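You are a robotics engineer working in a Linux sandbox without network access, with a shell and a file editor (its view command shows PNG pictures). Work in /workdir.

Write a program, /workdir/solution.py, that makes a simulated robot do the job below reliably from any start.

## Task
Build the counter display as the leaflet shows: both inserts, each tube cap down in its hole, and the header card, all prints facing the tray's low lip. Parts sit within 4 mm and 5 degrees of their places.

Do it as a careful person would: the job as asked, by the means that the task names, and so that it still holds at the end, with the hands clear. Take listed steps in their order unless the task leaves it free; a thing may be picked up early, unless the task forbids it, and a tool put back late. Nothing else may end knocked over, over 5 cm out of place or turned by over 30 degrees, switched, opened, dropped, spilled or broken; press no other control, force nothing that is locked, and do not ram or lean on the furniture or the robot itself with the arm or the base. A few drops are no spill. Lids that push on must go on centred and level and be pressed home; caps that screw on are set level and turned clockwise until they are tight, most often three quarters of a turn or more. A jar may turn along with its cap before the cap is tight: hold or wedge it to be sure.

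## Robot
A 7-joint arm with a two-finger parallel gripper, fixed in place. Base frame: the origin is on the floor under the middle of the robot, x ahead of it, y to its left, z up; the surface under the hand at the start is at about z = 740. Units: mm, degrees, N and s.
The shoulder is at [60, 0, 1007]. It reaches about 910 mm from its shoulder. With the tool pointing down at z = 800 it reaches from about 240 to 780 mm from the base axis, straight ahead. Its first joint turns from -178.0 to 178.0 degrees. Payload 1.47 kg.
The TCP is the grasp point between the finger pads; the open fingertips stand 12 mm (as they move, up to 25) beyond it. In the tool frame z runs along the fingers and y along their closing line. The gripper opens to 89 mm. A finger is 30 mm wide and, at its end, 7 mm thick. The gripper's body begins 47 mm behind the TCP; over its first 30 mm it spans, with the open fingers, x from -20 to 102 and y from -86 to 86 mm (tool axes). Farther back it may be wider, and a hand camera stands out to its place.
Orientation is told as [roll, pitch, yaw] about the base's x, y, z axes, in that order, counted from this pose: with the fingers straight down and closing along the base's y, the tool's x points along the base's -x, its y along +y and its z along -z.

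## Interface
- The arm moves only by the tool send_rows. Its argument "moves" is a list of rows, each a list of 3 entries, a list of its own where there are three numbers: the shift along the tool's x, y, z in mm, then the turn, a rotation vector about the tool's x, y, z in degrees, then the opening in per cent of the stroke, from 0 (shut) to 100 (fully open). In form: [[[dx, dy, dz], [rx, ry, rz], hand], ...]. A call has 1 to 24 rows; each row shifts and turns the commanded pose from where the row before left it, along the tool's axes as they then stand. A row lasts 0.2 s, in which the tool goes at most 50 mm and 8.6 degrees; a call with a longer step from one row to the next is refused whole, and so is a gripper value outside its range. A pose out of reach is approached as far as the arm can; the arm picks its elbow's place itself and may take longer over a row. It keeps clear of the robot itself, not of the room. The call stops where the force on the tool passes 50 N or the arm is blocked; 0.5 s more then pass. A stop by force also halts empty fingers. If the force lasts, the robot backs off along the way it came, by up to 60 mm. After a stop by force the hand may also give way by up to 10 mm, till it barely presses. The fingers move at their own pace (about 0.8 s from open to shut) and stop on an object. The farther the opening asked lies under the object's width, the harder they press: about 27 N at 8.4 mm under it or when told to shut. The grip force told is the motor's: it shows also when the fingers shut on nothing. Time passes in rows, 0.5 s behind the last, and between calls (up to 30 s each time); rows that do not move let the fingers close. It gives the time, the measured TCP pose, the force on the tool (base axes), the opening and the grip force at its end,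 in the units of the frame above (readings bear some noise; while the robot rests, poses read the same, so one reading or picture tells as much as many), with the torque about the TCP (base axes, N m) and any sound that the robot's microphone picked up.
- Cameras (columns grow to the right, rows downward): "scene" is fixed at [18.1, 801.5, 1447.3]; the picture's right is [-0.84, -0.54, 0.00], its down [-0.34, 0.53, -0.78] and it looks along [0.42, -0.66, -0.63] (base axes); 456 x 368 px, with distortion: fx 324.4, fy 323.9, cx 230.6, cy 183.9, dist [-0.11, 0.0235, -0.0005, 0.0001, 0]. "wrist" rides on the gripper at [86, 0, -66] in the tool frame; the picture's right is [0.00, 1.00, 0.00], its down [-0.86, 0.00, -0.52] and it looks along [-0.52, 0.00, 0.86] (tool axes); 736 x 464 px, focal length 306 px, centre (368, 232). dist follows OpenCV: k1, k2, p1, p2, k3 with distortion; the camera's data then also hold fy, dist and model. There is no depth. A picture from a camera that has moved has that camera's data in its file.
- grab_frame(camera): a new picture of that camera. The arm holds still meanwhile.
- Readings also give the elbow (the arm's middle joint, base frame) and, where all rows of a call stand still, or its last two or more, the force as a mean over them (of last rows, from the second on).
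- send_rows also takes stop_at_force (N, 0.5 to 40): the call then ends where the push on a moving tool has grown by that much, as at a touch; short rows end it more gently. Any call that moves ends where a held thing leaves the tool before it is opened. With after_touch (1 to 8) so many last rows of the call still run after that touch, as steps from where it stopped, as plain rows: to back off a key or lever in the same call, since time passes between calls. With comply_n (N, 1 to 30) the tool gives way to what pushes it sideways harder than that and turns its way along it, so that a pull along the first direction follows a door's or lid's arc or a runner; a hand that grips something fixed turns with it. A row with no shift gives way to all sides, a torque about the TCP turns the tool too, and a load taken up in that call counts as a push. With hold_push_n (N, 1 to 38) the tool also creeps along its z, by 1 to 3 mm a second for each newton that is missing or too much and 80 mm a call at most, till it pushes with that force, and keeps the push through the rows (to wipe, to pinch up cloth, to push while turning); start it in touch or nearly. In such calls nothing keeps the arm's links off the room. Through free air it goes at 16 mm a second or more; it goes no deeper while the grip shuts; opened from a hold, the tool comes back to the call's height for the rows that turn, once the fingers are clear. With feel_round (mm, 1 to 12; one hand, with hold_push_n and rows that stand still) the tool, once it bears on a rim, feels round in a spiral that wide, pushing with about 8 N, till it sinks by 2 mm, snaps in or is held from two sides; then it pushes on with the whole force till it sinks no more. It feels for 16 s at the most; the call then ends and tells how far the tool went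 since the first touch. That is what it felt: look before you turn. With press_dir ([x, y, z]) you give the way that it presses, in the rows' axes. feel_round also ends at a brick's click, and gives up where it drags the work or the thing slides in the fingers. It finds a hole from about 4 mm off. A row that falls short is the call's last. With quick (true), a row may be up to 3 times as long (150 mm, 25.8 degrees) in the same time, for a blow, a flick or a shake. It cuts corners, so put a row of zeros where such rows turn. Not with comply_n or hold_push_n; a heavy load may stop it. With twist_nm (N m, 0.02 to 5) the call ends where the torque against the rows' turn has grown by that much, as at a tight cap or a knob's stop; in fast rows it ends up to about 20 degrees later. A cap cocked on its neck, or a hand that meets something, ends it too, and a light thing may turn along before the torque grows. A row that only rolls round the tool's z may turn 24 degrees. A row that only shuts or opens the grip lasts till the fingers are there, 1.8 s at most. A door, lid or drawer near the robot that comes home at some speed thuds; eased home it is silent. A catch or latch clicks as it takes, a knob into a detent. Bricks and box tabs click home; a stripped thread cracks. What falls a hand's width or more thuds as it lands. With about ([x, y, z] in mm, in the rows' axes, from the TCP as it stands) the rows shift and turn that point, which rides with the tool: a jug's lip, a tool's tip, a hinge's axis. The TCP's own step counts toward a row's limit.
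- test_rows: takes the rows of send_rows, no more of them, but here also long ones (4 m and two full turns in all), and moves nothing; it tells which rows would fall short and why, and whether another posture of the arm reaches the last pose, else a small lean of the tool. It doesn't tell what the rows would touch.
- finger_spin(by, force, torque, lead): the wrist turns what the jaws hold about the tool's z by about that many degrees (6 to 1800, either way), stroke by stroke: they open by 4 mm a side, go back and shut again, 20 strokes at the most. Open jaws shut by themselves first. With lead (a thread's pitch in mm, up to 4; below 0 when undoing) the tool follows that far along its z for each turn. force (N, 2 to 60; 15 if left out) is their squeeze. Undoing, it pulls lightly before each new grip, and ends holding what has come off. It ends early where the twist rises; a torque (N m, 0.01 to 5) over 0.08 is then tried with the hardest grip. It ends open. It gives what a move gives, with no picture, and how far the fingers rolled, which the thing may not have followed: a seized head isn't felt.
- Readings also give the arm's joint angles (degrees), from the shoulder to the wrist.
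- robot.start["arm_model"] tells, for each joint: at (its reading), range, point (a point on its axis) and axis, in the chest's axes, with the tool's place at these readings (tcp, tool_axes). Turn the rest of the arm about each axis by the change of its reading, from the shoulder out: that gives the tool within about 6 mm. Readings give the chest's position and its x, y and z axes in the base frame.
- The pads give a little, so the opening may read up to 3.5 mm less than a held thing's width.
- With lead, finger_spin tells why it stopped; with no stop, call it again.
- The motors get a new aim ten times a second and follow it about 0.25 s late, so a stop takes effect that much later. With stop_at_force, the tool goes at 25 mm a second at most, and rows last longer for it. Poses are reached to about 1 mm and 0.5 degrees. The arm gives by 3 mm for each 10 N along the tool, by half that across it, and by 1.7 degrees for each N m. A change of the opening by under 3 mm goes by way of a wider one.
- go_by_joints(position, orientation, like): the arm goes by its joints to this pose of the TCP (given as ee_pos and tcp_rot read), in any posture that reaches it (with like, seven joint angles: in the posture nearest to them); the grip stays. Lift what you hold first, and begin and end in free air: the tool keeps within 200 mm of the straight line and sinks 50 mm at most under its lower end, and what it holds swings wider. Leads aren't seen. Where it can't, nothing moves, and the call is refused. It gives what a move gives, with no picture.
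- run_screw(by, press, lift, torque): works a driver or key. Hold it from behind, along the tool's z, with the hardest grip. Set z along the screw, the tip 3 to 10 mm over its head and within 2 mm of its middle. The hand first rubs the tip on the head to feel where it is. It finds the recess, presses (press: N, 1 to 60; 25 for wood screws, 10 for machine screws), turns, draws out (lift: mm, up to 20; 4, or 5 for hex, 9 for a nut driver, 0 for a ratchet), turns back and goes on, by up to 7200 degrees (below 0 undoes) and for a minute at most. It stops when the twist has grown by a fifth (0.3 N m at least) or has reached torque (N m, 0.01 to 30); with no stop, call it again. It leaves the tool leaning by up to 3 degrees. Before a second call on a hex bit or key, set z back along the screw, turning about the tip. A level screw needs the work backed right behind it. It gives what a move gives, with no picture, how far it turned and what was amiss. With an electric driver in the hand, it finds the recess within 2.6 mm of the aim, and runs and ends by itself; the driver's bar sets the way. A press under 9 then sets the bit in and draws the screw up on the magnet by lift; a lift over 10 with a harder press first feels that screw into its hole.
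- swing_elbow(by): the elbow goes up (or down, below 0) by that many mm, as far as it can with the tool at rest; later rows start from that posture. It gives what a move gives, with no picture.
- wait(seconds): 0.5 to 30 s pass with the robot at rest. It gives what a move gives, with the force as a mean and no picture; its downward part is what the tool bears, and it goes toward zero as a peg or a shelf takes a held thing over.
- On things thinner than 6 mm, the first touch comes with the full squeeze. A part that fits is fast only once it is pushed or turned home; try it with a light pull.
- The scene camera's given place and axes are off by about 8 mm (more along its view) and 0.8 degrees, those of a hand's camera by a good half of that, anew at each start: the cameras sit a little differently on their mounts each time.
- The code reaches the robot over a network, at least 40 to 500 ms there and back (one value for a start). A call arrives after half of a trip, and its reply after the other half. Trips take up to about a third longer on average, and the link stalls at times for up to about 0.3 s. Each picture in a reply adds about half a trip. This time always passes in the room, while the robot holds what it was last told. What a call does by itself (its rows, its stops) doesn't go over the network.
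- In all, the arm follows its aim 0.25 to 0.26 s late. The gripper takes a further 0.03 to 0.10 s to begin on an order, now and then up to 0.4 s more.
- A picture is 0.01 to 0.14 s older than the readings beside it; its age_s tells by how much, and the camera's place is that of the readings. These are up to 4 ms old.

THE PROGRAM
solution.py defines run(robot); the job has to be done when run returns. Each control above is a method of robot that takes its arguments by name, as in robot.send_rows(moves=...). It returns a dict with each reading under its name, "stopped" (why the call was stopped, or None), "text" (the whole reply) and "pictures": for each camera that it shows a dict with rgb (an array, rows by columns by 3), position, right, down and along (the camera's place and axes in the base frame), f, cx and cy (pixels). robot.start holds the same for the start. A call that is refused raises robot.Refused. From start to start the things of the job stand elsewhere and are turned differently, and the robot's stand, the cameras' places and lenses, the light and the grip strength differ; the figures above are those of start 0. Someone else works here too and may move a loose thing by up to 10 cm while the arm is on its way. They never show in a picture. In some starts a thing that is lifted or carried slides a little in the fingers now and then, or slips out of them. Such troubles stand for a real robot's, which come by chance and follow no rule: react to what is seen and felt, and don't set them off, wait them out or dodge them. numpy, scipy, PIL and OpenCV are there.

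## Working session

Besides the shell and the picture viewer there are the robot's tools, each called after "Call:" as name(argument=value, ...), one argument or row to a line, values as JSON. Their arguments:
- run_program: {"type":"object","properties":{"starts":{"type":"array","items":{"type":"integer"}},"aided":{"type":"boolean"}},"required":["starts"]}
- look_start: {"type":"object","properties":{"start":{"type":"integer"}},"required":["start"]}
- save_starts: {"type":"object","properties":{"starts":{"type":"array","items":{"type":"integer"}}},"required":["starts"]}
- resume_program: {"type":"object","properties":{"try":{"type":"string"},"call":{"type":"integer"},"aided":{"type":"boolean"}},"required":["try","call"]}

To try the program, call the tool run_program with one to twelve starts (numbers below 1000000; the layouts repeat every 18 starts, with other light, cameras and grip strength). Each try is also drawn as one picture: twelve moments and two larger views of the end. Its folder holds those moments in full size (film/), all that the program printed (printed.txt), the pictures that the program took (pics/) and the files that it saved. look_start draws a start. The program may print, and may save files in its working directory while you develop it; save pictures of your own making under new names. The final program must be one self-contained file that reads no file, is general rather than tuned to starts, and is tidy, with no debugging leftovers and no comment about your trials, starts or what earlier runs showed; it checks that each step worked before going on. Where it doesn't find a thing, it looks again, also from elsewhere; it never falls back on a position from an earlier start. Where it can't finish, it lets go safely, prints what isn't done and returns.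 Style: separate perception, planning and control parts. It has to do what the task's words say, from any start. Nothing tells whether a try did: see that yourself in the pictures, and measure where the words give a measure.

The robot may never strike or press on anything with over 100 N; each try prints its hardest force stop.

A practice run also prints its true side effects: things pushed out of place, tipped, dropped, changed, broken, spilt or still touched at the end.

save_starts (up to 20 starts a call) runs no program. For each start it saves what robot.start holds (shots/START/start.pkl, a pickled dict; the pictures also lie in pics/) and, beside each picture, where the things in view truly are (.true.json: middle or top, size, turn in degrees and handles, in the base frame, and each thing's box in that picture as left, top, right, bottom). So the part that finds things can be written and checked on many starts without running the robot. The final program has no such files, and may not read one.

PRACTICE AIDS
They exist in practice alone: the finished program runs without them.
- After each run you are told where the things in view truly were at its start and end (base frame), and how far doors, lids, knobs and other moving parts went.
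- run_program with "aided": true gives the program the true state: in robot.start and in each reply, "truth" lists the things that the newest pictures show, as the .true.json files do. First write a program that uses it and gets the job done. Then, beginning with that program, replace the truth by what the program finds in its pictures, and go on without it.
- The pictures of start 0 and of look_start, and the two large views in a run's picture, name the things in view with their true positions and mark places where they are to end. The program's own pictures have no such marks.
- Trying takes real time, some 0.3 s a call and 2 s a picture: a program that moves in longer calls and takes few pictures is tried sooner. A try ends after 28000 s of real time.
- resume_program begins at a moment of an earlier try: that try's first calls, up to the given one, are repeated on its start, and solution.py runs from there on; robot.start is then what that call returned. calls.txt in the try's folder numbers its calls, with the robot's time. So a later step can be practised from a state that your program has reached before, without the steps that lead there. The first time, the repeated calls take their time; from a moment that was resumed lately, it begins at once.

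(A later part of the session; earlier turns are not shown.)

```bash
cd /workdir; cat dev/src/e_plan.py
```

```text
# ======================================================================================
# Planning
# ======================================================================================

FINGERS_DOWN = np.diag([1.0, -1, -1, 1])
CAMERA_AT, CAMERA_SLANT = np.array([86.0, 0, -66]), 31.0
FINGER_HALF_WIDTH, STROKE = 15.0, 89.0
TRAVEL_MARGIN, TABLE_MARGIN, DRAG = 16.0, 24.0, 50.0


def hand(at, yaw, tilt=0.0):
    """A tool pose with the camera on the side of the azimuth yaw; tilt swings the fingers away from that side."""
    return frame(at, yaw, tilt) @ FINGERS_DOWN


def fingertip(width):
    """How far the fingertips stand beyond the TCP at an opening."""
    return np.sqrt(55 ** 2 - (width / 2 - 8.84) ** 2) - 30.04


def hand_balls(width):
    """Balls (x, y, z, radius) in the tool's axes that cover the hand."""
    tip, pad = fingertip(width), width / 2
    finger = [*[(x, pad + y, tip - z, 0) for x in both(FINGER_HALF_WIDTH) for y in (0, 7) for z in (0, 11)],
              *[(x, pad + 3.5, tip - z, 3.5) for x in (-8, 0, 8) for z in (3.5, 11)],
              *[(x, pad + 6.5, tip - z, 7) for x in both(9) for z in (22, 33)],
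              *[(x, pad + 12, tip - 45, 12) for x in both(8)], (0, pad + 25, tip - 63, 20), (0, pad / 2 + 36, -77, 23),
              (0, 18, -102, 40), (-49, 15, -100, 18), (-49, 15, -128, 18)]
    body = [(0, 0, -135, 45), (95, 0, -76, 30), (60, 0, -88, 27), (55, 0, -125, 27),
            (0, 0, -175, 48), (0, 0, -215, 52), (0, 0, -250, 55)]
    return np.r_[finger, np.multiply(finger, (1, -1, 1, 1)), body]


def part_balls(thing):
    """Balls (x, y, z, radius) in a part's axes that mark out its surface."""
    if thing.is_tube:
        heights = np.linspace(CAP_RADIUS, TUBE_LENGTH - 2, 8)
        return np.r_[[(side * (x - r), 0, z, r + 0.5) for x, r, z in zip(*tube_section(heights), heights) for side in (-1, 1)],
                     np.c_[circle(CAP_RADIUS, (0, 0, 0), 6), np.zeros(6)]]
    low, high = thing.shape.corners.min(0), thing.shape.corners.max(0)
    points = lattice(*[np.linspace(a, b, int((b - a) / 18) + 2) if b - a > 5 else [0] for a, b in zip(low, high)])
    return np.c_[points, np.full(len(points), CARD_THICKNESS / 2 * (thing.kind == "card"))]


def gaps(points, boxes):
    """The distance from each point to the nearest box; below zero inside one."""
    into, half = boxes
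    flat = points.reshape(-1, 3)
    low, high = flat.min(0), flat.max(0)
    near = np.linalg.norm(np.maximum(np.abs(placed(into, (low + high)[None] / 2)[:, 0]) - half, 0), axis=1)
    near = near < np.linalg.norm(high - low) / 2 + 130
    beyond = np.abs(placed(into[near], flat)) - half[near, None]
    distance = np.linalg.norm(np.maximum(beyond, 0), axis=-1) + np.minimum(beyond.max(-1), 0)
    return distance.min(0, initial=130).reshape(points.shape[:-1])


class Kinematics:
    """The arm's joints, with the elbow up and the third joint at zero wherever a posture is chosen."""

    POINTS = np.array([(0, 0, 0), (0, 0, 0), (0, 0, 293), (52.5, 0, 293), (-25, 0, 635.5), (-25, 0, 635.5),
                       (-101, 0, 732.5)])
    TOOL = frame((-101, 0, 882.3), yaw=180)
    LOW = np.array([-165, -108, -1, 30, -150, 12, -166])
    HIGH = np.array([165, 110, 1, 168, 150, 165, 166])
    SWEEP = np.array([10, 10, 6, 8, 5, 5, 2.5])

    def __init__(self, shoulder):
        self.shoulder = np.asarray(shoulder, float)

    def forward(self, joints):
        """The tool poses, and points along the forearm, for rows of joint angles."""
        joints = np.radians(np.atleast_2d(joints))
        chain, places = frame(self.shoulder), []
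        for index, point in enumerate(self.POINTS):
            places.append(np.broadcast_to(placed(chain, point[None]), (len(joints), 1, 3)))
            a, b = (0, 1) if index % 2 == 0 else (2, 0)
            turn = np.tile(np.eye(4), (len(joints), 1, 1))
            turn[:, a, a] = turn[:, b, b] = np.cos(joints[:, index])
            turn[:, b, a] = np.sin(joints[:, index])
            turn[:, a, b] = -turn[:, b, a]
            turn[:, :3, 3] = point - turn[:, :3, :3] @ point
            chain = chain @ turn
        return chain @ self.TOOL, places[3] + np.linspace(0.4, 1, 4)[:, None] * (places[5] - places[3])

    def posture(self, pose, like=None):
        """Joint angles that reach a pose, nearest to some others; None where there are none."""
        last = np.radians(np.arange(-168, 169, 1.5))
        cos, sin = np.cos(last)[:, None], np.sin(last)[:, None]
        along = pose[:3, 2]
        offset, hinge = sin * pose[:3, 1] - cos * pose[:3, 0], -sin * pose[:3, 0] - cos * pose[:3, 1]
        wrist = pose[:3, 3] - 246.8 * along + 76 * offset - self.shoulder
        upper, fore = np.hypot(52.5, 293), np.hypot(77.5, 342.5)
        upper_slant, fore_slant = np.arctan2(52.5, 293), np.arctan2(77.5, 342.5)
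        stretch = ((wrist ** 2).sum(1) - upper ** 2 - fore ** 2) / (2 * upper * fore)
        bend = np.arccos(np.clip(stretch, -1, 1))
        base = np.arctan2(wrist[:, 1], wrist[:, 0])
        lift = (np.arctan2(np.hypot(wrist[:, 0], wrist[:, 1]), wrist[:, 2]) - upper_slant
                - np.arctan2(fore * np.sin(bend), upper + fore * np.cos(bend)))
        elbow = bend + upper_slant + fore_slant
        forearm = np.c_[np.sin(lift + elbow) * np.cos(base), np.sin(lift + elbow) * np.sin(base), np.cos(lift + elbow)]
        side = np.c_[-np.sin(base), np.cos(base), 0 * base]
        roll = np.arctan2(-(hinge * np.cross(side, forearm)).sum(1), (hinge * side).sum(1))
        pitch = np.arctan2(-(offset * forearm).sum(1), forearm @ along)
        angles = np.degrees(np.c_[base, lift, 0 * base, elbow, roll, pitch, last])
        skew = (forearm * hinge).sum(1)
        found = [angles[i] + skew[i] / (skew[i] - skew[i + 1]) * wrapped(angles[i + 1] - angles[i])
                 for i in np.nonzero((skew[:-1] < 0) != (skew[1:] < 0))[0]]
        found = [joints for joints in found if (joints >= self.LOW).all() and (joints <= self.HIGH).all()]
        like = np.array([0, 0, 0, 90, 0, 90, 0]) if like is None else like
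        return min(found, key=lambda joints: self.travel(joints, like), default=None)

    def travel(self, start, end):
        """About how far the hand sweeps between two postures."""
        return np.linalg.norm((np.asarray(start) - end) * self.SWEEP, axis=-1)

    def between(self, start, end, step):
        return np.linspace(start, end, int(self.travel(start, end) / step) + 2)

    def azimuth(self, point):
        return np.degrees(np.arctan2(*(point[:2] - self.shoulder[:2])[::-1]))

    def outward(self, point):
        return unit((point - self.shoulder) * (1, 1, 0))


class Space:
    """The free room for the arm with one opening and one load among some things."""

    def __init__(self, kinematics, table, things, width, load=None, hold=None):
        self.kinematics, self.table = kinematics, table
        base = frame(kinematics.shoulder * (1, 1, 0) + (0, 0, 900))
        into, half = solids(things)
        self.boxes = np.r_[into, [inverse(base)]], np.r_[half, [(70, 70, 170)]]
        self.balls = hand_balls(width)
        if load is not None:
            balls = part_balls(load)
            self.balls = np.r_[self.balls, np.c_[placed(hold, balls[:, :3]), balls[:, 3]]]

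    def clearance(self, joints, table_margin=0.0):
        """For rows of joint angles, the least distance to the things or to a level over the table."""
        poses, forearm = self.kinematics.forward(joints)
        points = np.concatenate([placed(poses, self.balls[:, :3]), forearm], axis=1)
        radii = np.r_[self.balls[:, 3], np.full(forearm.shape[1], 60)]
        return (np.minimum(gaps(points, self.boxes), points[..., 2] - self.table - table_margin) - radii).min(1)

    def route(self, start, goal):
        """Postures that lead freely and low from one to another, or None."""
        for margin, extra in ((TRAVEL_MARGIN, None), (TRAVEL_MARGIN, 0), (TRAVEL_MARGIN, 150), (TRAVEL_MARGIN / 2, 300)):
            path = self._shortest(np.array([start, goal] + ([] if extra is None else self._vias(start, goal, extra))), margin)
            if path is not None:
                return path
        return None

    def _vias(self, start, goal, extra):
        """Postures above and nearer than the direct way, and some more at random around it."""
        kinematics, chance = self.kinematics, np.random.default_rng(extra)
        swings = (0, 1, 0, 0, 0, 0, 0) * np.array([[4], [8], [13]]) if extra else []
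        vias = [start + share * (goal - start) - swing for share in (0, 0.5, 1) for swing in swings]
        offsets = [(share, back, 0, up) for share in (0, 0.33, 0.67, 1) for back in (0, 70, 160)
                   for up in (0, 25, 55, 95, 140, 200, 270)]
        offsets += list(chance.uniform((0, -120, -150, 0), (1, 220, 150, 220), (extra, 4)))
        for share, back, aside, up in offsets:
            joints = start + share * (goal - start)
            pose = kinematics.forward(joints)[0][0]
            out = kinematics.outward(pose[:3, 3])
            via = kinematics.posture(shifted(pose, np.cross((0, 0, 1), out) * aside - out * back + (0, 0, up)), joints)
            if via is not None:
                vias += [via] + [np.r_[via[:6], end[6]] for end in (start, goal) if abs(end[6] - via[6]) > 30]
        return vias

    def _shortest(self, nodes, margin):
        """The shortest free way from the first node to the second; the margin may taper toward both."""
        kinematics = self.kinematics
        ends = kinematics.forward(nodes[:2])[0][:, :3, 3]
        tight = self.clearance(nodes[:2], TABLE_MARGIN)

        def free(joints):
            away = np.linalg.norm(kinematics.forward(joints)[0][:, None, :3, 3] - ends, axis=-1)
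            return self.clearance(joints, TABLE_MARGIN) >= np.minimum(margin, (tight - 2 + 0.08 * away).min(1))

        nodes = nodes[np.r_[True, True, free(nodes)[2:]]]
        heights = kinematics.forward(nodes)[0][:, 2, 3]
        costs = kinematics.travel(nodes[:, None], nodes[None]) + 60 + 0.4 * np.abs(heights[:, None] - heights)
        checked = set()
        for _ in range(600):
            before = dijkstra(costs, indices=1, return_predecessors=True)[1]
            path = [0]
            while path[-1] > 1 or len(path) == 1:
                path.append(before[path[-1]])
            if path[-1] < 0:
                return None
            for a, b in zip(path, path[1:]):
                if (a, b) not in checked and not free(kinematics.between(nodes[a], nodes[b], 16)).all():
                    costs[a, b] = costs[b, a] = 0
                    break
                checked.add((a, b))
            else:
                return nodes[path]
        return None


@dataclass
class Grasp:
    """How the hand takes a part: by its "top", by its "flanks", or "anyhow".

    hold is the part's pose in the tool's axes; the pads align a thin part with them.
    """
    pose: np.ndarray
    hold: np.ndarray
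    width: float
    opening: float
    release: float
    cost: float
    style: str = "top"


@dataclass
class Station:
    """A tool pose at a part, and the pose before it from which a straight line leads there."""
    pose: np.ndarray
    way: np.ndarray
    before: np.ndarray
    cost: float


@dataclass
class Move:
    """The way of a part from where it rests, its origin, to a target."""
    thing: Thing
    origin: Thing
    grasp: Grasp
    pick: Station
    target: Thing
    put: Station

    @property
    def cost(self):
        return self.grasp.cost + self.pick.cost + self.put.cost


def top_grasp(thing, side, along, tilt, lean, depth, widths, cost):
    """A grasp over the top of an upright part, across its thickness.

    side: the azimuth of the camera in the part's axes; along: how far toward it the fingers are;
    tilt: within the part's plane; lean: out of it; widths: the part's, before taking, after letting go
    """
    pinch = frame((0, 0, thing.shape.corners[:, 2].max() - depth), side) @ frame((along, 0, 0))
    tool = hand((0, 0, 0), 0, tilt) @ frame((0, 0, -fingertip(widths[0])))
    leaning = pinch @ frame(roll=lean) @ tool
    cost += 0.4 * abs(along) + 1.5 * abs(tilt) + 6 * abs(lean)
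    return Grasp(thing.pose @ leaning, inverse(leaning if thing.kind in INSERT_HEIGHTS else pinch @ tool), *widths, cost)


def insert_grasps(insert, firm):
    """Grasps of an insert; the firm ones are upright, near the middle and shallow enough for the tray."""

    def widths(lean):
        width = INSERT_WIDTH + 0.22 * abs(lean)
        return width, width + 17, width + 13

    depth = 17 if insert.kind == "tall insert" else 11
    if firm:
        return [top_grasp(insert, side, along, 0, 0, depth, widths(0), 0) for side in (0, 180) for along in (0, 20, -20, 40, -40)]
    return [top_grasp(insert, side, along, tilt, lean, 15, widths(lean), 0) for side in (0, 180)
            for along in (0, 30, -30, 60, -60) for tilt in (0, 20, -20, 35, -35) for lean in (0, 6, -6, 12, -12, 18, -18)]


def card_grasps(card):
    """Grasps of the card; those from which the camera sees the near edge from top to bottom come first."""
    widths = (CARD_THICKNESS, 30, 22)
    grasps = [top_grasp(card, side, along, tilt, lean, 22, widths, 0) for side in (0, 180) for along in (25, 45, 65, 0, -30, -60)
              for tilt in (0, 15, -15, 30, -30, 45, -45) for lean in (0, 3, -3, 6, -6, 9, -9)]
    for grasp in grasps:
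        grasp.cost += 60 * (abs(placed(inverse(grasp.hold), CAMERA_AT[None])[0, 0]) < CARD_WIDTH / 2 + 12)
    return grasps


def crimp_grasps(tube, best_side):
    return [top_grasp(tube, side, 0, tilt, 0, 16, (5, 30, 22), 80 * (side != best_side))
            for side in (0, 180) for tilt in (0, 12, -12)]


def flank_grasp(tube, table, side, tilt, along, lean, cost):
    """A grasp of a lying tube by its flanks, with the fingers' lowest corner just over the table.

    side: 0 puts the camera over the crimp; along: how far from the tube's middle toward the crimp;
    tilt: over the tube's axis; lean: across it
    """
    axis = tube.pose[:3, 2]
    level = frame((*tube.middle[:2], table + 1.5), np.degrees(np.arctan2(axis[1], axis[0])))
    width = 2 * tube_section(TUBE_LENGTH / 2 + along)[0]
    opening = width + (12 if lean else 16)
    heel = np.copysign(FINGER_HALF_WIDTH, tilt)
    reach = FINGER_HALF_WIDTH * (1 if side == 0 else -1) - heel
    pose = (level @ frame((along, 0, 0), side)
            @ frame((-reach * np.cos(np.radians(tilt)), 0, (opening / 2 + 7) * np.sin(np.radians(abs(lean)))), roll=lean)
            @ hand((0, 0, 0), 0, tilt) @ frame((-heel, 0, -fingertip(width))))
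    return Grasp(pose, inverse(pose) @ tube.pose, width, opening, opening + 4, cost, "flanks")


def raising_grasps(tube, table):
    """Grasps from which a lying tube can be stood on its cap: the hand leans over the crimp."""
    return [flank_grasp(tube, table, 0, tilt, along, 0, 1.5 * (27 - tilt) + along)
            for tilt in (27, 21, 15, 9) for along in (2, 12)]


def shifting_grasps(tube, table, leans=(0, 10, -10)):
< truncated lines 308-325 >
...ose
            if placed(hold, tube.shape.corners)[:, 2].min() > -40:
                cost = slant + 0.6 * abs(height - 25) + 5 * (10 - depth)
                grasps.append(Grasp(pose, hold, width, widest + 12, widest + 20, cost, "anyhow"))
    return grasps


class Planner:
    """Chooses grasps, places to set things down, and places to look from."""

    def __init__(self, kinematics, eye, things):
        self.kinematics, self.eye, self.things = kinematics, eye, things
        self.ground = None

    def mark_ground(self):
        """Takes the area among the things, as they stand now, as the part of the table that may be used."""
        feet = np.vstack([placed(thing.pose, thing.shape.corners) for thing in self.things])
        self.ground = cv2.convexHull(feet[feet[:, 2] < self.eye.table + 60, :2].astype(np.float32))

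    def space(self, width, load=None, hold=None, without=()):
        things = [thing for thing in self.things if thing not in without and thing.rest != "held"]
        return Space(self.kinematics, self.eye.table, things, width, load, hold)

    def outer_end(self, pose):
        """0 where a pose's x axis points away from the robot, else 180."""
        return 0 if pose[:3, 0] @ self.kinematics.outward(pose[:3, 3]) > 0 else 180

    def next_move(self, thing, goals):
        """The first move on a thing's way to one of its goals, or None where there is no way."""
        if thing.kind == "card":
            return self._move(thing, thing, card_grasps(thing), goals)
        if not thing.is_tube:
            def direct(insert):
                return self._move(thing, insert, insert_grasps(insert, True), goals)

            return (direct(thing) or self._move(thing, thing, insert_grasps(thing, False), self.spots(thing), direct)
                    or self._move(thing, thing, insert_grasps(thing, False), goals))
        if thing.rest == "askew":
            return self._move(thing, thing, loose_grasps(thing), self.spots(thing))
        side = self.outer_end(goals[0][1].pose)

        def plant(tube):
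            return self._move(thing, tube, crimp_grasps(tube, side), goals)

        def stand(tube):
            return self._move(thing, tube, raising_grasps(tube, self.eye.table), self.spots(thing, tube, True), plant)

        if thing.rest != "lying":
            return plant(thing) or self._move(thing, thing, crimp_grasps(thing, side), self.spots(thing, thing, True), plant)
        return stand(thing) or self._move(thing, thing, shifting_grasps(thing, self.eye.table), self.spots(thing), stand)

    def clearing_move(self, tube, display):
        """The move that lays a tube elsewhere if the parts of the display would leave no room to take it."""
        later = Planner(self.kinematics, self.eye, self.things + display)
        later.ground, table = self.ground, self.eye.table

        def stand(lying):
            return later._move(tube, lying, raising_grasps(lying, table), later.spots(tube, lying, True), enough=1)

        if tube.rest != "lying" or any(later.pick_station(tube, tube, grasp, spare=3)
                                       for grasp in raising_grasps(tube, table) + shifting_grasps(tube, table, [0])):
            return None
        return self._move(tube, tube, shifting_grasps(tube, table), later.spots(tube), stand)

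    def redirected(self, move, targets):
        """A move, whose thing is in the hand, with the first of some targets that can be reached; or None."""
        for _, target in targets:
            put = self.put_station(move.thing, target, move.grasp)
            if put is not None:
                return replace(move, target=target, put=put)
        return None

    def resting_places(self, move):
        """Where a held thing can be let go other than in the display, the best first."""
        if move.thing.kind != "card":
            if move.thing.is_tube and move.target.rest in ("upright", "built"):
                yield from self.spots(move.thing, standing=True)
            yield from self.spots(move.thing, move.origin)
        yield 0, move.origin

    def _move(self, real, thing, grasps, targets, onward=None, enough=4):
        """The best of the first few moves that bring a thing to a target from which it can go on."""
        picks = ((grasp, self.pick_station(real, thing, grasp)) for grasp in sorted(grasps, key=lambda grasp: grasp.cost))
        picks = (pick for pick in picks if pick[1] is not None)
        picks = list(itertools.islice(picks, 4 if onward or thing.rest == "lying" else None))
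        moves = []
        for extra, target in targets if picks else ():
            own = [Move(real, thing.at(thing.pose), grasp, pick, target, put) for grasp, pick in picks
                   if (put := self.put_station(real, target, grasp)) is not None]
            after = onward(target) if own and onward else None
            if own and (onward is None or after is not None):
                for move in own:
                    move.put.cost += extra + 0.03 * self.kinematics.travel(move.pick.before, move.put.before)
                    move.put.cost += after.cost if after else 0
                moves.append(min(own, key=lambda move: move.cost))
            if len(moves) >= enough:
                break
        return min(moves, key=lambda move: move.cost, default=None)

    def pick_station(self, real, thing, grasp, spare=0.0):
        rise = 34 if thing.kind == "card" else 45 if grasp.style == "top" else 70
        way = -rise * grasp.pose[:3, 2] if grasp.style == "anyhow" else rise * UP
        return self.station(grasp.pose, [way], self.space(grasp.opening + 2 * spare, without=[real]))

    def put_station(self, real, target, grasp):
        pose = target.pose @ inverse(grasp.hold)
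        if target.rest != "built":
            away = [-55 * pose[:3, 2] + (0, 0, 20)] if grasp.style == "flanks" and target.rest == "upright" else []
            return self.station(pose, [(0, 0, 45)] + away, self.space(max(grasp.opening, grasp.release), without=[real]))
        space = self.space(grasp.release, without=[real])
        if target.kind == "low insert":
            return self.parting(real, pose, grasp) and self.station(raised(pose, 36), [(0, 0, 30)], space)
        rise = {"card": 66, "tall insert": 52}.get(target.kind, HOLE_DEPTH + 22)
        return self.station(pose, [(0, 0, rise)], space, least=0.5)

    def parting(self, insert, pose, grasp):
        """The station at which the low insert is let go, for the tool pose that would put it in its place; or None.

        No finger fits between the inserts. The rear one stays over the tall insert, and the low one is
        tipped forward, as far as the arm can reach, to bring its front edge down to the tray's lip.
        """
        tray = next(thing for thing in self.things if thing.kind == "tray")
        edge = tray.pose @ frame((0, INSERT_PLACES[insert.kind] + INSERT_WIDTH / 2, TRAY_FLOOR))
        tips = lattice(both(FINGER_HALF_WIDTH), both(grasp.width / 2), [fingertip(grasp.width)])
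        gripped, space = placed(inverse(grasp.hold), tips)[:, 2].min(), self.space(grasp.release, without=[insert])
        lifts = (frame((0, 0, INSERT_HEIGHTS["tall insert"] + 1 - gripped * np.cos(np.radians(tip))), roll=tip)
                 for tip in (16, 12, 8, 4, 0))
        stations = (self.station(edge @ lift @ inverse(edge) @ pose, [(0, 0, 42)], space, least=0.5) for lift in lifts)
        return next(filter(None, stations), None)

    def touch_station(self, point, yaw, opening, onward=(), without=()):
        """The station at which upright fingers touch a point, and can go on from there along some ways; or None."""
        pose = hand(point + fingertip(opening) * UP, yaw)
        station = self.station(raised(pose, 3), [40 * UP, *onward], self.space(opening, without=without))
        return station and replace(station, pose=pose)

    def dragging(self, tube):
        """The station from which shut fingers, pressed on a tube, drag it along its way into the open; or None."""
        balls = part_balls(tube)
        outline, boxes = placed(tube.pose, balls[:, :3]), solids([thing for thing in self.things if thing is not tube])
        drags = []
        for way in circle(DRAG, (0, 0, 0), 16):
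            room = (gaps(outline + np.linspace(0, 1, 6)[:, None, None] * way, boxes) - balls[:, 3]).min(1)
            inside = cv2.pointPolygonTest(self.ground, tuple((tube.middle + way)[:2]), True)
            if room.min() > min(room[0], 0) - 2 and inside > 0:
                drags.append((min(room[-1], 25) + 0.2 * min(inside, 60) + 0.1 * abs(way @ tube.pose[:3, 2]), way))
        along = np.degrees(np.arctan2(tube.pose[1, 2], tube.pose[0, 2]))
        stations = (self.touch_station(placed(tube.pose, np.array([[0, 0, height]]))[0] + tube_section(height)[1] * UP,
                                       along + turn, 0, [way], [tube])
                    for _, way in sorted(drags, key=lambda drag: -drag[0]) for height in (35, 12, 65) for turn in (0, 180, 90, -90))
        return next(filter(None, stations), None)

    def station(self, pose, ways, space, least=1.0):
        """The station at a pose if straight lines from it along all the ways are free; the first is the way in."""
        joints = self.kinematics.posture(pose)
        ends = [] if joints is None else [self.kinematics.posture(shifted(pose, way), joints) for way in ways]
        if not ends or any(end is None or self.kinematics.travel(joints, end) > 450 for end in ends):
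            return None
        clearance = space.clearance(np.vstack([np.linspace(joints, end, 5) for end in ends]))
        if clearance.min() < least or clearance[4] < 5:
            return None
        stretched, wound = 50 - min(joints[3], ends[0][3]), abs(joints[6]) - 140
        cost = 3 * max(0, 10 - clearance[1:].min()) + 2 * max(0, stretched) + max(0, wound)
        return Station(pose, np.array(ways[-1], float), ends[0], cost)

    def spots(self, real, thing=None, standing=False):
        """Free places on the table for a thing, each with its cost, the best first."""
        thing = thing or real
        low, high = self.ground.min(0)[0], self.ground.max(0)[0]
        places = lattice(np.arange(low[0], high[0], 25), np.arange(low[1], high[1], 25), [self.eye.table])
        reach = np.linalg.norm((places - self.kinematics.shoulder)[:, :2], axis=1)
        inside = np.array([cv2.pointPolygonTest(self.ground, tuple(place[:2]), True) for place in places])
        usable = (reach > 320) & (reach < 690) & (inside > 25)
        places, reach, inside = places[usable], reach[usable], inside[usable]
        rest = thing.rest if thing.is_tube and not standing else "upright"
        lowest = placed(thing.pose, thing.shape.corners)[:, 2].min() - 4 if rest == "askew" else self.eye.table
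        lie = frame(yaw=heading(thing.pose)) if rest == "upright" else shifted(thing.pose, -np.r_[thing.middle[:2], lowest])
        boxes = solids([other for other in self.things if other is not real and other.rest != "held"])
        outline = part_balls(thing)[::2]
        spots = []
        for yaw in range(-180, 180, 30):
            turned = frame(yaw=yaw) @ lie
            room = (gaps(places[:, None] + placed(turned, outline[:, :3]), boxes) - outline[:, 3]).min(1)
            cost = (0.12 * np.linalg.norm((places - thing.middle)[:, :2], axis=1) + 0.5 * np.maximum(0, 90 - room)
                    + 0.5 * np.maximum(0, 90 - inside) + 0.3 * np.maximum(0, reach - 600) + 0.05 * abs(yaw) * (not standing))
            spots += [(price, shifted(turned, place)) for price, place in zip(cost[room > 18], places[room > 18])]
        for price, pose in sorted(spots, key=lambda spot: spot[0])[:900]:
            yield price, thing.at(pose, rest)

    def looking(self, camera, yaw, tilt):
        """The tool pose that puts the camera at a point."""
        pose = hand((0, 0, 0), yaw, tilt)
        return shifted(pose, camera - pose[:3, :3] @ CAMERA_AT)

    def survey_poses(self, turn=0.0):
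        """Tool poses, above everything on the table, from which the camera sees all of it."""
        stops = ((45, 350, 0, -31), (42, 520, 0, -40), (10, 500, 0, -40), (-22, 480, 0, -40), (-25, 350, 0, -31),
                 (-10, 230, -80, -31), (10, 370, 0, -31))
        poses = []
        for azimuth, reach, yaw, tilt in stops:
            camera = frame(self.kinematics.shoulder * (1, 1, 0), azimuth + turn) @ (reach, 0, self.eye.table + 435, 1)
            poses.append(self.looking(camera[:3], azimuth + turn + yaw, tilt))
        return poses

    def vantage(self, space, point, distances, yaws, tilts):
        """The first free posture in which the camera has a point ahead, above the fingers in its picture."""
        return self.first_free(space, (self.looking(point - distance * hand((0, 0, 0), yaw, tilt + CAMERA_SLANT - 8)[:3, 2],
                                                    yaw, tilt)
                                       for distance, tilt, yaw in itertools.product(distances, tilts, yaws)))

    def first_free(self, space, poses):
        """The posture for the first of some tool poses that is in easy reach and well clear of everything; or None."""
        for joints in map(self.kinematics.posture, poses):
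            if joints is not None and joints[3] > 40 and space.clearance(joints, TABLE_MARGIN)[0] > TRAVEL_MARGIN + 8:
                return joints
        return None


@dataclass
class Place:
    """Where a part belongs: its pose in the axes of the part that bears it, and how far it sinks into that one."""
    kind: str
    base: Thing
    offset: np.ndarray
    depth: float
    part: Thing = None
    done: bool = False

    @property
    def pose(self):
        return self.base.pose @ self.offset

    def goals(self):
        turns = (0, 180) if self.kind in INSERT_HEIGHTS else (0,)
        return [(0, Thing(self.kind, self.pose @ frame(yaw=turn), "built")) for turn in turns]


def display_places(planner, tray, inserts):
    """The places in the leaflet's order. A row is filled from its inner end, so the camera sees the free holes."""
    places = [Place(kind, tray, frame((0, INSERT_PLACES[kind], TRAY_FLOOR)), TRAY_RIM - TRAY_FLOOR) for kind in INSERT_HEIGHTS]
    for kind, colours in TUBE_ROWS.items():
        row = [Place(colour + " tube", inserts[kind], frame((x, 0, INSERT_HEIGHTS[kind] - HOLE_DEPTH)), HOLE_DEPTH)
               for colour, x in zip(colours, HOLE_XS)]
        places += row if planner.outer_end(tray.pose) == 0 else row[::-1]
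    return places + [Place("card", tray, frame((0, SLOT_MIDDLE, TRAY_FLOOR)), TRAY_RIM - TRAY_FLOOR)]


def finished_display(planner, tray):
    """The inserts and the tubes as they will stand in the tray."""
    inserts = {kind: Thing(kind, tray.pose @ frame((0, y, TRAY_FLOOR))) for kind, y in INSERT_PLACES.items()}
    return [Thing(place.kind, place.pose, "built") for place in display_places(planner, tray, inserts)[:-1]]
```

```bash
cd /workdir; cat dev/debug.py; cat dev/t3.py; cat dev/lg.sh
```

```text
# ---- development logging (not part of the final program)
import pickle, time, traceback
np.set_printoptions(precision=1, suppress=True, linewidth=200)
NAMES={'display tray':'tray','tall display insert':'tall insert','low display insert':'low insert','header card':'card','body cream travel tube':'cream tube','foot balm travel tube':'pink tube','hand cream travel tube':'green tube','display leaflet':'leaflet','slotted block':'block'}
class Spy:
    def __init__(s,r): s.r=r; s.start=r.start; s.Refused=r.Refused; s.n=0; s.t=0; s.truth=[]; s.job=None; s.k=0; s.seen={}
    def __getattr__(s,name):
        def call(**kw):
            s.n+=1
            try: r=getattr(s.r,name)(**kw)
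            except s.r.Refused as e: log('   REFUSED',name,str(e)[:80]); raise
            s.t=r.get('time_s',s.t)
            if r.get('stopped'): log('   stop:',r['stopped'][:(34 if 'as was asked' in r['stopped'] else 200)],r['ee_pos'],r['wrist_force'],r['torque'],'w',r['width'])
            if 'thud' in r['text'] or 'sound' in r['text'] or 'heard' in r['text']: log('   SOUND',[l for l in r['text'].split('\n') if 'thud' in l or 'sound' in l or 'heard' in l])
            if name=='grab_frame':
                t=r.get('truth') or []; s.truth=[dict(x,kind=NAMES.get(x['name'],x['name'])) for x in (t['things'] if isinstance(t,dict) else t)]
                J=s.job; p=dict(r['pictures']['wrist']); p['png']=cv2.imencode('.png',p.pop('rgb'))[1]
                pickle.dump({'pic':p,'truth':s.truth,'tool':J.arm.pose,'width':J.arm.width,'mount':J.eye.mount,'given':J.eye.given,'table':J.eye.table,'grey':J.eye.grey,'things':[(x.kind,x.pose,x.rest) for x in J.things],'hold':J.move.grasp.hold if J.move else None,'sideways':bool(J.move and J.move.grasp.style!='top'),'call':s.n},open('p%03d.pkl'%s.k,'wb')); s.k+=1
            return r
        return call
SPY=None
def log(*a): print('%4d %5.0f'%(SPY.n,SPY.t),*a,flush=True)
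def off(th):
    m=th.middle; c=[t for t in SPY.truth if t['kind']==th.kind]
    if not c: return '-'
    t=min(c,key=lambda t:np.linalg.norm(t['centre']-m)); dy=wrapped(heading(th.pose)-t['yaw'])
    if 'insert' in th.kind: dy=(dy+90)%180-90
    return 'err %s tilt %s'%(np.r_[m-t['centre'],dy],t.get('tilt'))
def wrap(cls,name,before=None,after=None):
    f=getattr(cls,name,None)
    if f is None: return
    def g(self,*a,**k):
        c=before(self,*a,**k) if before else None
        r=f(self,*a,**k)
        if after: after(self,r,c,*a,**k)
        return r
    setattr(cls,name,g)
LAST={}
for _n in('best_fit','steady_fit'): wrap(Eye,_n,after=lambda s,r,c,v,t,*a,**k:(LAST.update(share=r.share),t.riders and s.steady_fit.__name__ and LAST.update(whole=(r.count,round(r.share,2)))))
wrap(Job,'track_display',before=lambda s,*a:s.the('tray').pose,after=lambda s,r,c,*a:log('  display p%03d'%(SPY.k-1),r,LAST.pop('whole',''),'moved',(s.the('tray').pose-c)[:2,3],*[off(t).split(' tilt')[0][4:] for t in s.display()[:3]]))
wrap(Job,'drag',before=lambda s,t,st:log('DRAG',t.kind,t.middle,st.way))
wrap(Eye,'calibrate',after=lambda s,r,c,*a,**k:log('calibrated',np.round(twist_between(np.eye(4),s.mount),2).tolist(),'table %.1f'%s.table))
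def dump(s,p):
    k=s.places.index(p) if False else [i for i,q in enumerate(s.places) if q is p][0]
    log('=== FILL',k,p.kind,p.offset[:3,3])
    st={k_:v for k_,v in SPY.start.items() if k_ in('chest position','arm_model')}
    pickle.dump(dict(k=k,start=st,given=s.eye.given,mount=s.eye.mount,table=s.eye.table,grey=s.eye.grey,ground=s.planner.ground,things=[(x.kind,x.pose,x.rest) for x in s.things],
        places=[(q.kind,s.things.index(q.base),q.offset,q.depth,s.things.index(q.part) if q.part else None) for q in s.places],aim=s.arm.aim,opening=s.arm.opening,reading={a:b for a,b in s.arm.reading.items() if a not in('pictures','truth')}),open('state%d.pk'%k,'wb'))
wrap(Job,'fill',before=dump)
wrap(Job,'find',before=lambda s,t,*a:log('FIND',t.kind,t.middle),after=lambda s,r,c,t,*a:log('  found',r,t.rest,t.middle,off(t)))
wrap(Job,'take',before=lambda s,m:log('take',m.thing.kind,m.thing.rest,m.thing.middle,'->',m.target.rest,m.target.middle,m.grasp.style,'cost %d/%d/%d'%(m.grasp.cost,m.pick.cost,m.put.cost)),after=lambda s,r,c,m:log('  took w',s.arm.width))
wrap(Job,'refit',before=lambda s,v,t,*a,**k:t.pose,after=lambda s,r,c,v,t,*a,**k:(a[0] is not NESTED or (not r and t.kind!='tray')) and log('  refit p%03d'%(SPY.k-1),t.kind,r,'%.2f'%LAST['share'],'moved',np.r_[(t.pose-c)[:2,3],wrapped(heading(t.pose)-heading(c))],off(t)))
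wrap(Job,'measure_hold',before=lambda s,*a,**k:s.move.grasp.hold,after=lambda s,r,c,*a,**k:s.move and log('  hold p%03d'%(SPY.k-1),r,'%.2f'%LAST['share'],twist_between(c,s.move.grasp.hold),off(s.move.thing),'w',s.arm.width))
for _n in ('enter_well','enter_hole','enter_slot','enter_tipped'): wrap(Job,_n,after=lambda s,r,c,p,pose,*a,**k:log('  enter',r,'at',twist_between(pose,s.arm.pose)[:3]*[1,1,-1],s.arm.reading['wrist_force'],s.arm.reading['torque']))
wrap(Job,'dips',after=lambda s,r,c,entry,within,mark=None:log('  dips',r,twist_between(m:=(entry@s.move.grasp.hold if mark is None else mark),s.arm.pose@inverse(entry)@m)[:3],'n',SPY.n-c,s.arm.reading['wrist_force'],s.arm.reading['torque']),before=lambda s,*a:SPY.n)
wrap(Job,'bottoms',after=lambda s,r,c,pose,*a:log('  bottoms',r,'%.1f'%(s.arm.pose[2,3]-pose[2,3])))
wrap(Job,'confirm',after=lambda s,r,c,p:log('  confirm',r,p.part and off(p.part)))
wrap(Job,'look',before=lambda s:set(s.missed),after=lambda s,r,c:s.missed-c and log('  MISSED p%03d'%(SPY.k-1),[(t.kind,t.middle.round()) for t in s.missed-c]))
wrap(Arm,'_send',after=lambda s,r,c,poses,**k:(not r and not s.reading['stopped']) and log('  SHORT',len(poses),[np.round(apart(s.pose,p)[0]) for p in poses][-30:],s.joints,s.reading['text'][:300]))
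_init=Trouble.__init__
def _tinit(s,*a): log('  TROUBLE',*a); _init(s,*a)
Trouble.__init__=_tinit
_jinit=Job.__init__
def _ji(s,r): _jinit(s,r); r.job=s
Job.__init__=_ji
_run=run
RESUME=None
def resumed(r):
    d=pickle.load(open(RESUME,'rb')); r.start={**d['reading'],**d['start'],'pictures':{'wrist':dict(position=[0,0,0],right=[1,0,0],down=[0,1,0],along=[0,0,1])}}
    J=Job(r); J.eye.given,J.eye.mount,J.eye.table,J.eye.grey=d['given'],d['mount'],d['table'],d['grey']; J.planner.ground=d['ground']
    J.things[:]=[Thing(t[0],t[1],'upright' if t[0]=='tray' else t[2]) for t in d['things']]; J.arm.aim,J.arm.opening=d['aim'],d['opening']
    J.places=[Place(a,J.things[b],c,e,None if f is None else J.things[f]) for a,b,c,e,f in d['places']]
    for p in J.places[d['k']:RESUME_END]: J.fill(p)
    J.withdraw()
def run(robot):
    global SPY
    SPY=Spy(robot); t0=time.time()
    import sys, io, contextlib
    with open('log.txt','w') as f:
        with contextlib.redirect_stdout(f):
            try: (resumed if RESUME else _run)(SPY)
            except Exception: traceback.print_exc(file=f); err=traceback.format_exc().strip().split('\n')[-1]
            else: err=''
    L=open('log.txt').read(); print([l for l in L.split('\n') if l.startswith('Stopped')],'troubles',L.count('TROUBLE'),'finds',L.count('FIND'),'misfits',L.count('enter False'))
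    print('calls',SPY.n,'pics',SPY.k,'sim %.0f real %.0f cpu %.0f'%(SPY.t,time.time()-t0,time.process_time()),err)
exec(open('/workdir/dev/pt.py').read())
kin=Kinematics((60,0,1007))
def desc(m):
    g=m.grasp; z=g.pose[:3,2]; s=''
    if m.thing.kind=='card': s=' cam%d'%abs(placed(inverse(g.hold), CAMERA_AT[None])[0, 0])
    return '%s>%s c%d/%d/%d tilt%d'%(m.thing.rest[0],m.target.rest[0],g.cost,m.pick.cost,m.put.cost,np.degrees(np.arccos(np.clip(-z[2],-1,1))))+s
for run in RUNS[int(sys.argv[1]):int(sys.argv[2])]:
    eye=Eye(); W=[Thing(*w) for w in pickle.load(open(run+'/stock.pk','rb'))[1]]
    P=Planner(kin,eye,W); P.mark_ground(); t0=time.time()
    one=lambda k:[t for t in W if t.kind==k][0]
    q=kin.posture(P.survey_poses()[-1]); out=[]
    def do(th,place):
        global q
        goals=place.goals()
        for i in range(4):
            t1=time.time(); m=P.next_move(th,goals); t1=time.time()-t1
            if m is None: out.append('FAIL '+th.kind+str(th.middle.round())); th.pose,th.rest=goals[0][1].pose,'built'; return
            r1=P.space(m.grasp.opening).route(q,m.pick.before)
            r2=P.space(m.grasp.width,th,m.grasp.hold,without=[th]).route(m.pick.before,m.put.before)
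            if r1 is None or r2 is None: out.append('NOROUTE %s %s'%(r1 is None,r2 is None))
            if not th.is_tube or m.target.rest=='lying' or m.grasp.cost>25 or t1>4: out.append(th.kind[:4]+' '+desc(m)+(' n%d'%len(r2) if r2 is not None else '')+(' T%.0f'%t1 if t1>4 else ''))
            if th.kind=='low insert' and m.target.rest=='built':
                pp=m.target.pose@inverse(m.grasp.hold); st=P.parting(th,pp,m.grasp); out.append('TIP%d j4=%d'%(round(apart(pp,st.pose)[1]),st.before[3]))
            if r2 is None: pickle.dump(([(t.kind,t.pose,t.rest) for t in W],W.index(th),m.grasp.width,m.grasp.hold,m.pick.before,m.put.before),open('/tmp/nr.pk','wb'))
            th.pose,th.rest=m.target.pose,m.target.rest
            q=kin.posture(shifted(m.put.pose,m.put.way),m.put.before)
            if th.rest=='built':
                th.pose=goals[0][1].pose
                if th.kind=='low insert' and not any(P.touch_station(th.pose[:3,3]+32*UP,heading(th.pose)+a,20) for a in (0,180)): out.append('NOPRESS')
                return
        out.append('LOOP')
    tray=one('tray'); places=display_places(P,tray,{k:one(k) for k in INSERT_HEIGHTS})
    for th in [t for t in W if t.is_tube]:
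        m=P.clearing_move(th,finished_display(P,tray))
        if m: out.append('CLEAR '+th.kind[:4]+' '+desc(m)); th.pose=m.target.pose
    for place in places:
        c=[t for t in W if t.kind==place.kind and t.rest!='built']
        do(min(c,key=lambda t:np.linalg.norm(t.middle[:2]-[60,0])),place)
    print(int(run.split('start')[1])%18,'t %.0f'%(time.time()-t0),'tray',tray.middle[:2].round(),round(heading(tray.pose)),' | '.join(out),flush=True)
#!/bin/sh
# usage: lg.sh RUN [grep-pattern]
if [ -d /workdir/runs/$1 ]; then L=/workdir/runs/$1; else L=$(ls -d /workdir/runs/$1*); fi
for d in $L; do echo "## $d"; cut -c1-${W:-150} $d/log.txt | grep -v '^  File\|^    [a-z~]' | grep -E "${2:-.}"; done
```

Call:
run_program(
  starts=[1,40],
  aided=true,
)

```text
start 1: the program ran to its end; ended at 1168 s after 739 calls; force stops 0; side effects: none; picture: runs/024_start1/film.png
truly, at the start (base frame, mm): display tray middle [490.0, 58.0, 759.0], turned -180.0 degrees; tall display insert middle [679.0, 194.0, 767.0], turned -177.0 degrees; low display insert middle [650.0, 477.0, 756.0], turned -45.0 degrees; header card middle [776.0, -182.0, 848.0], turned -109.0 degrees; body cream travel tube middle [445.0, 466.0, 748.0], turned -97.0 degrees; body cream travel tube middle [534.0, -137.0, 748.0], turned -81.0 degrees; foot balm travel tube middle [463.0, 342.0, 748.0], turned -87.0 degrees; foot balm travel tube middle [563.0, -285.0, 748.0], turned -90.0 degrees; foot balm travel tube middle [521.0, -57.0, 748.0], turned -85.0 degrees; hand cream travel tube middle [587.0, 295.0, 748.0], turned -128.0 degrees; hand cream travel tube middle [443.0, -231.0, 748.0], turned -119.0 degrees; hand cream travel tube middle [456.0, 261.0, 748.0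], turned -63.0 degrees
truly, at the end (base frame, mm): display tray middle [490.0, 57.0, 759.0], turned -180.0 degrees; tall display insert middle [490.0, 32.0, 771.0], turned -180.0 degrees; low display insert middle [490.0, 89.0, 760.0], turned 1.0 degrees; header card middle [490.0, -4.0, 844.0], turned -180.0 degrees; body cream travel tube middle [561.0, 32.0, 830.0], turned -179.0 degrees; body cream travel tube middle [514.0, 32.0, 830.0], turned -179.0 degrees; foot balm travel tube middle [467.0, 32.0, 830.0], turned -180.0 degrees; foot balm travel tube middle [560.0, 90.0, 808.0], turned -179.0 degrees; foot balm travel tube middle [420.0, 32.0, 830.0], turned -180.0 degrees; hand cream travel tube middle [467.0, 87.0, 808.0], turned -179.0 degrees; hand cream travel tube middle [512.0, 89.0, 808.0], turned -179.0 degrees; hand cream travel tube middle [419.0, 87.0, 808.0], turned -179.0 degrees
[] troubles 3 finds 3 misfits 0
calls 739 pics 94 sim 1168 real 598 cpu 86

start 40: the program ran to its end; ended at 983 s after 639 calls; force stops 0; side effects: none; picture: runs/024_start40/film.png
truly, at the start (base frame, mm): display tray middle [552.0, 207.0, 759.0], turned 101.0 degrees; tall display insert middle [565.0, 435.0, 767.0], turned -92.0 degrees; low display insert middle [486.0, 445.0, 756.0], turned -91.0 degrees; header card middle [614.0, -46.0, 848.0], turned -85.0 degrees; body cream travel tube middle [353.0, 565.0, 748.0], turned -103.0 degrees; body cream travel tube middle [484.0, -3.0, 748.0], turned -77.0 degrees; foot balm travel tube middle [378.0, 375.0, 748.0], turned -94.0 degrees; foot balm travel tube middle [431.0, -253.0, 748.0], turned -79.0 degrees; foot balm travel tube middle [334.0, 58.0, 748.0],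 turned -100.0 degrees; hand cream travel tube middle [362.0, 470.0, 748.0], turned -94.0 degrees; hand cream travel tube middle [444.0, -94.0, 748.0], turned -115.0 degrees; hand cream travel tube middle [349.0, 228.0, 748.0], turned -74.0 degrees
truly, at the end (base frame, mm): display tray middle [552.0, 208.0, 759.0], turned 101.0 degrees; tall display insert middle [526.0, 203.0, 771.0], turned -79.0 degrees; low display insert middle [582.0, 213.0, 760.0], turned -80.0 degrees; header card middle [492.0, 196.0, 844.0], turned 100.0 degrees; body cream travel tube middle [529.0, 180.0, 830.0], turned 101.0 degrees; body cream travel tube middle [538.0, 133.0, 830.0], turned 101.0 degrees; foot balm travel tube middle [513.0, 273.0, 830.0], turned 100.0 degrees; foot balm travel tube middle [594.0, 144.0, 808.0], turned 100.0 degrees; foot balm travel tube middle [521.0, 226.0, 830.0], turned 101.0 degrees; hand cream travel tube middle [570.0, 282.0, 808.0], turned 100.0 degrees; hand cream travel tube middle [586.0, 190.0, 808.0], turned 100.0 degrees; hand cream travel tube middle [578.0, 236.0, 808.0], turned 100.0 degrees; display leaflet middle [789.0, 350.0, 873.0], turned -84.0 degrees
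[] troubles 2 finds 2 misfits 0
calls 639 pics 75 sim 983 real 522 cpu 74
```

```bash
cd /workdir; ls runs/024_start1 | grep -v pkl | head -30; ls dev; dev/lg.sh 024 'TROUBLE|FIND|found|SOUND|MISSED|DRAG'
```

```text
calls.txt
film
film.png
log.txt
pics
printed.txt
solution.py
state0.pk
state1.pk
state10.pk
state2.pk
state3.pk
state4.pk
state5.pk
state6.pk
state7.pk
state8.pk
state9.pk
arm2.py
base.py
cal005.pkl
col.py
col2.py
crop.py
debug.py
ed.py
fk0.py
geo.py
kin.py
leaf.py
leaf2.py
leaf3.py
lg.sh
meas.py
mk.sh
mont.py
pt.py
sheet.py
show.py
show2.py
src
src_v0
src_v1
src_v2
t.py
t1.py
t10.py
t11.py
t2.py
t3.py
t5.py
t6.py
t7.py
t8.py
t9.py
## /workdir/runs/024_start1
 277   422   TROUBLE the arm was stopped
 279   426 FIND cream tube [515.8  27.6 748.3]
 295   453   found True upright [ 560.1 -105.7  790.3] err [ 0.1  0.3  0.3 -0.6] tilt 0
 346   528   TROUBLE the table was not where it was expected
 595   914    SOUND ['heard: thud']
 595   914   TROUBLE the arm was stopped
 596   916 FIND pink tube [566.5  75.6 748.3]
 612   942   found True askew [552.4 -29.  755.6] err [ 0.4 -0.   0.6 -3.4] tilt 87
 627   972 FIND pink tube [ 580.2 -140.2  748.3]
 643   999   found True lying [ 540.5 -117.1  748.3] err [-0.5 -0.1  0.3  0.3] tilt 98
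## /workdir/runs/024_start40
 395   598   TROUBLE the thing has left the fingers
 397   602 FIND green tube [380.  190.6 748.5]
 412   626    REFUSED go_by_joints it found no way there; nothing moved
 415   628   found True lying [387.9 227.3 748.5] err [-0.1  0.3  0.5 -0.4] tilt 98
 502   770   TROUBLE the arm was stopped
 504   774 FIND green tube [382.3 224.6 748.5]
 520   803   found True upright [382.9 225.2 790.5] err [-0.1  0.2  0.5 -1.8] tilt 0
```

View /workdir/runs/024_start1/film.png

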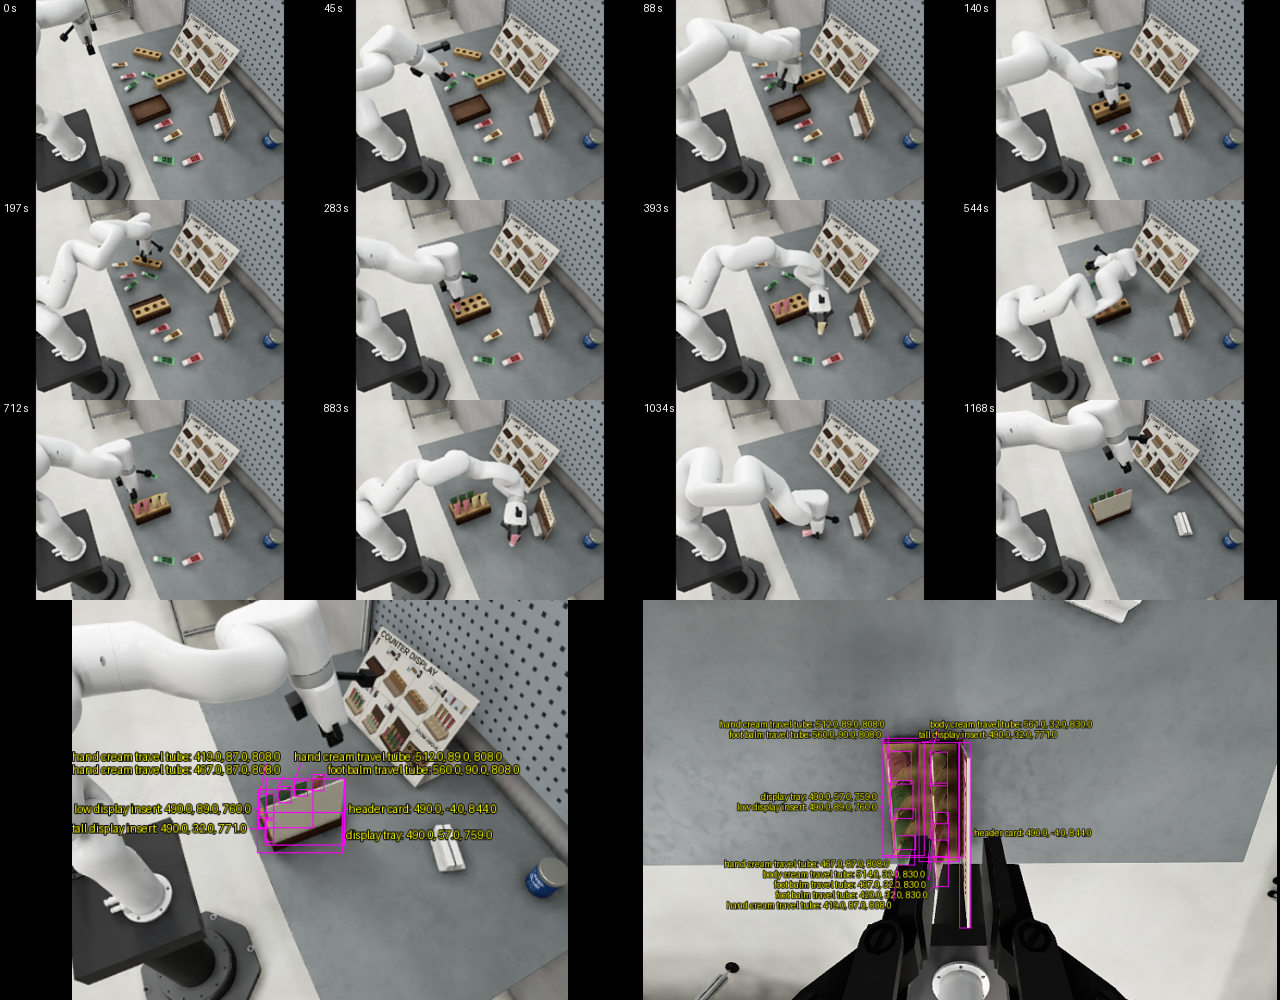

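```bash
cd /workdir; W=190 dev/lg.sh 024_start1 | awk '$1>=325 && $1<=385'; W=190 dev/lg.sh 024_start1 | awk '$1>=270 && $1<=300'; cat runs/024_start1/printed.txt; tail -3 runs/024_start1/calls.txt; ls runs/024_start1/film runs/024_start1/pics | head -40 | tr '\n' ' '
```

```text
 325   495   dips True [-0.7  0.1 -5.1] n 16 [-0.1, 0.2, 0.1] [-0.02, -0.02, 0.0]
 326   497    stop: stopped in row 8: the force on the [512.5, 31.6, 888.9] [-1.2, -0.5, 0.2] [0.03, 0.03, -0.04] w 6.1
 326   497   bottoms True 0.0
 326   497   enter True at [0.3 0.  0. ] [-1.2, -0.5, 0.2] [0.03, 0.03, -0.04]
 330   501   display p043 True (np.int64(372), np.float64(0.86)) moved [-0.8 -0.2] [-1.   0.5  0.3  0.3] [-0.3 -0.8  0.3  0.3] [ 0.4  0.   0.3 -0.2]
 330   501   confirm True err [ 0.2 -0.7  0.3 -0.7] tilt 0
 330   501 === FILL 5 cream tube [-70.5   0.   36. ]
 330   501 take cream tube lying [444.9 466.  748.3] -> upright [489.6 422.9 790.3] flanks cost 2/0/40
 335   509   refit p044 cream tube True 0.93 moved [-0.1 -0.  -0.1] err [-0.3 -0.1  0.3 -0.3] tilt 98
 340   517   took w 30.5
 344   525   hold p045 True 0.94 [ 0.4  0.1 -0.2 -0.1 -0.2  0.2] err [-0.3 -0.4 -0.3 -0.1] tilt 1 w 30.5
 346   528    stop: stopped in row 5: the force on the [472.7, 436.8, 809.9] [0.1, 0.2, 1.7] [-0.03, 0.0, 0.01] w 34.0
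 346   528   TROUBLE the table was not where it was expected
 354   548   hold p046 True 0.85 [  1.5  -1.5 -22.8  -0.8  -1.1  -0.4] err [ 0.7  0.5 -0.8  0.4] tilt 1 w 33.6
 357   554    stop: stopped in row 7: the force on the [507.2, 335.5, 808.6] [-0.5, 0.6, 1.1] [0.0, 0.01, 0.02] w 33.6
 271   413   refit p036 cream tube True 0.73 moved [-0.6 -1.4 -4. ] err [ 0.  -1.5  0.3 -4.2] tilt 0
 276   420   took w 6.6
 277   422    stop: stopped in row 7: the held thing left the tool; the commanded pose is now the measured one [515.6, 27.8, 927.6] [0.7, -0.1, 0.3] [0.0, 0.02, 0.0] w 0.0
 277   422   TROUBLE the arm was stopped
 279   426 FIND cream tube [515.8  27.6 748.3]
 295   453   display p040 True (np.int64(424), np.float64(0.81)) moved [-0.1  0.2] [-0.1  0.8  0.3  0.2] [-0.8 -0.4  0.3  0.3] [-0.1  0.4  0.3 -0.3]
 295   453   found True upright [ 560.1 -105.7  790.3] err [ 0.1  0.3  0.3 -0.6] tilt 0
 295   453 take cream tube upright [ 560.1 -105.7  790.3] -> built [513.7  31.7 830.3] top cost 0/0/6
 300   465   refit p041 cream tube True 0.75 moved [ 0.1 -1.1 -4.3] err [ 0.1 -0.8  0.3 -4.9] tilt 0
[] troubles 3 finds 3 misfits 0
calls 739 pics 94 sim 1168 real 598 cpu 86 
737 1163.2 s wait
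738 1163.4 s grab_frame
739 1168.2 s send_rows
runs/024_start1/film: 00_0s.png 01_45s.png 02_88s.png 03_140s.png 04_197s.png 05_283s.png 06_393s.png 07_544s.png 08_712s.png 09_883s.png 10_1034s.png 11_1168s.png  runs/024_start1/pics: 000_scene.json 000_scene.png 000_wrist.json 000_wrist.png 005_wrist.json 005_wrist.png 008_wrist.json 008_wrist.png 012_wrist.json 012_wrist.png 015_wrist.json 015_wrist.png 019_wrist.json 019_wrist.png 023_wrist.json 023_wrist.png 027_wrist.json 027_wrist.png 040_wrist.json 040_wrist.png 045_wrist.json 045_wrist.png 051_wrist.json 051_wrist.png 056_wrist.json 
```

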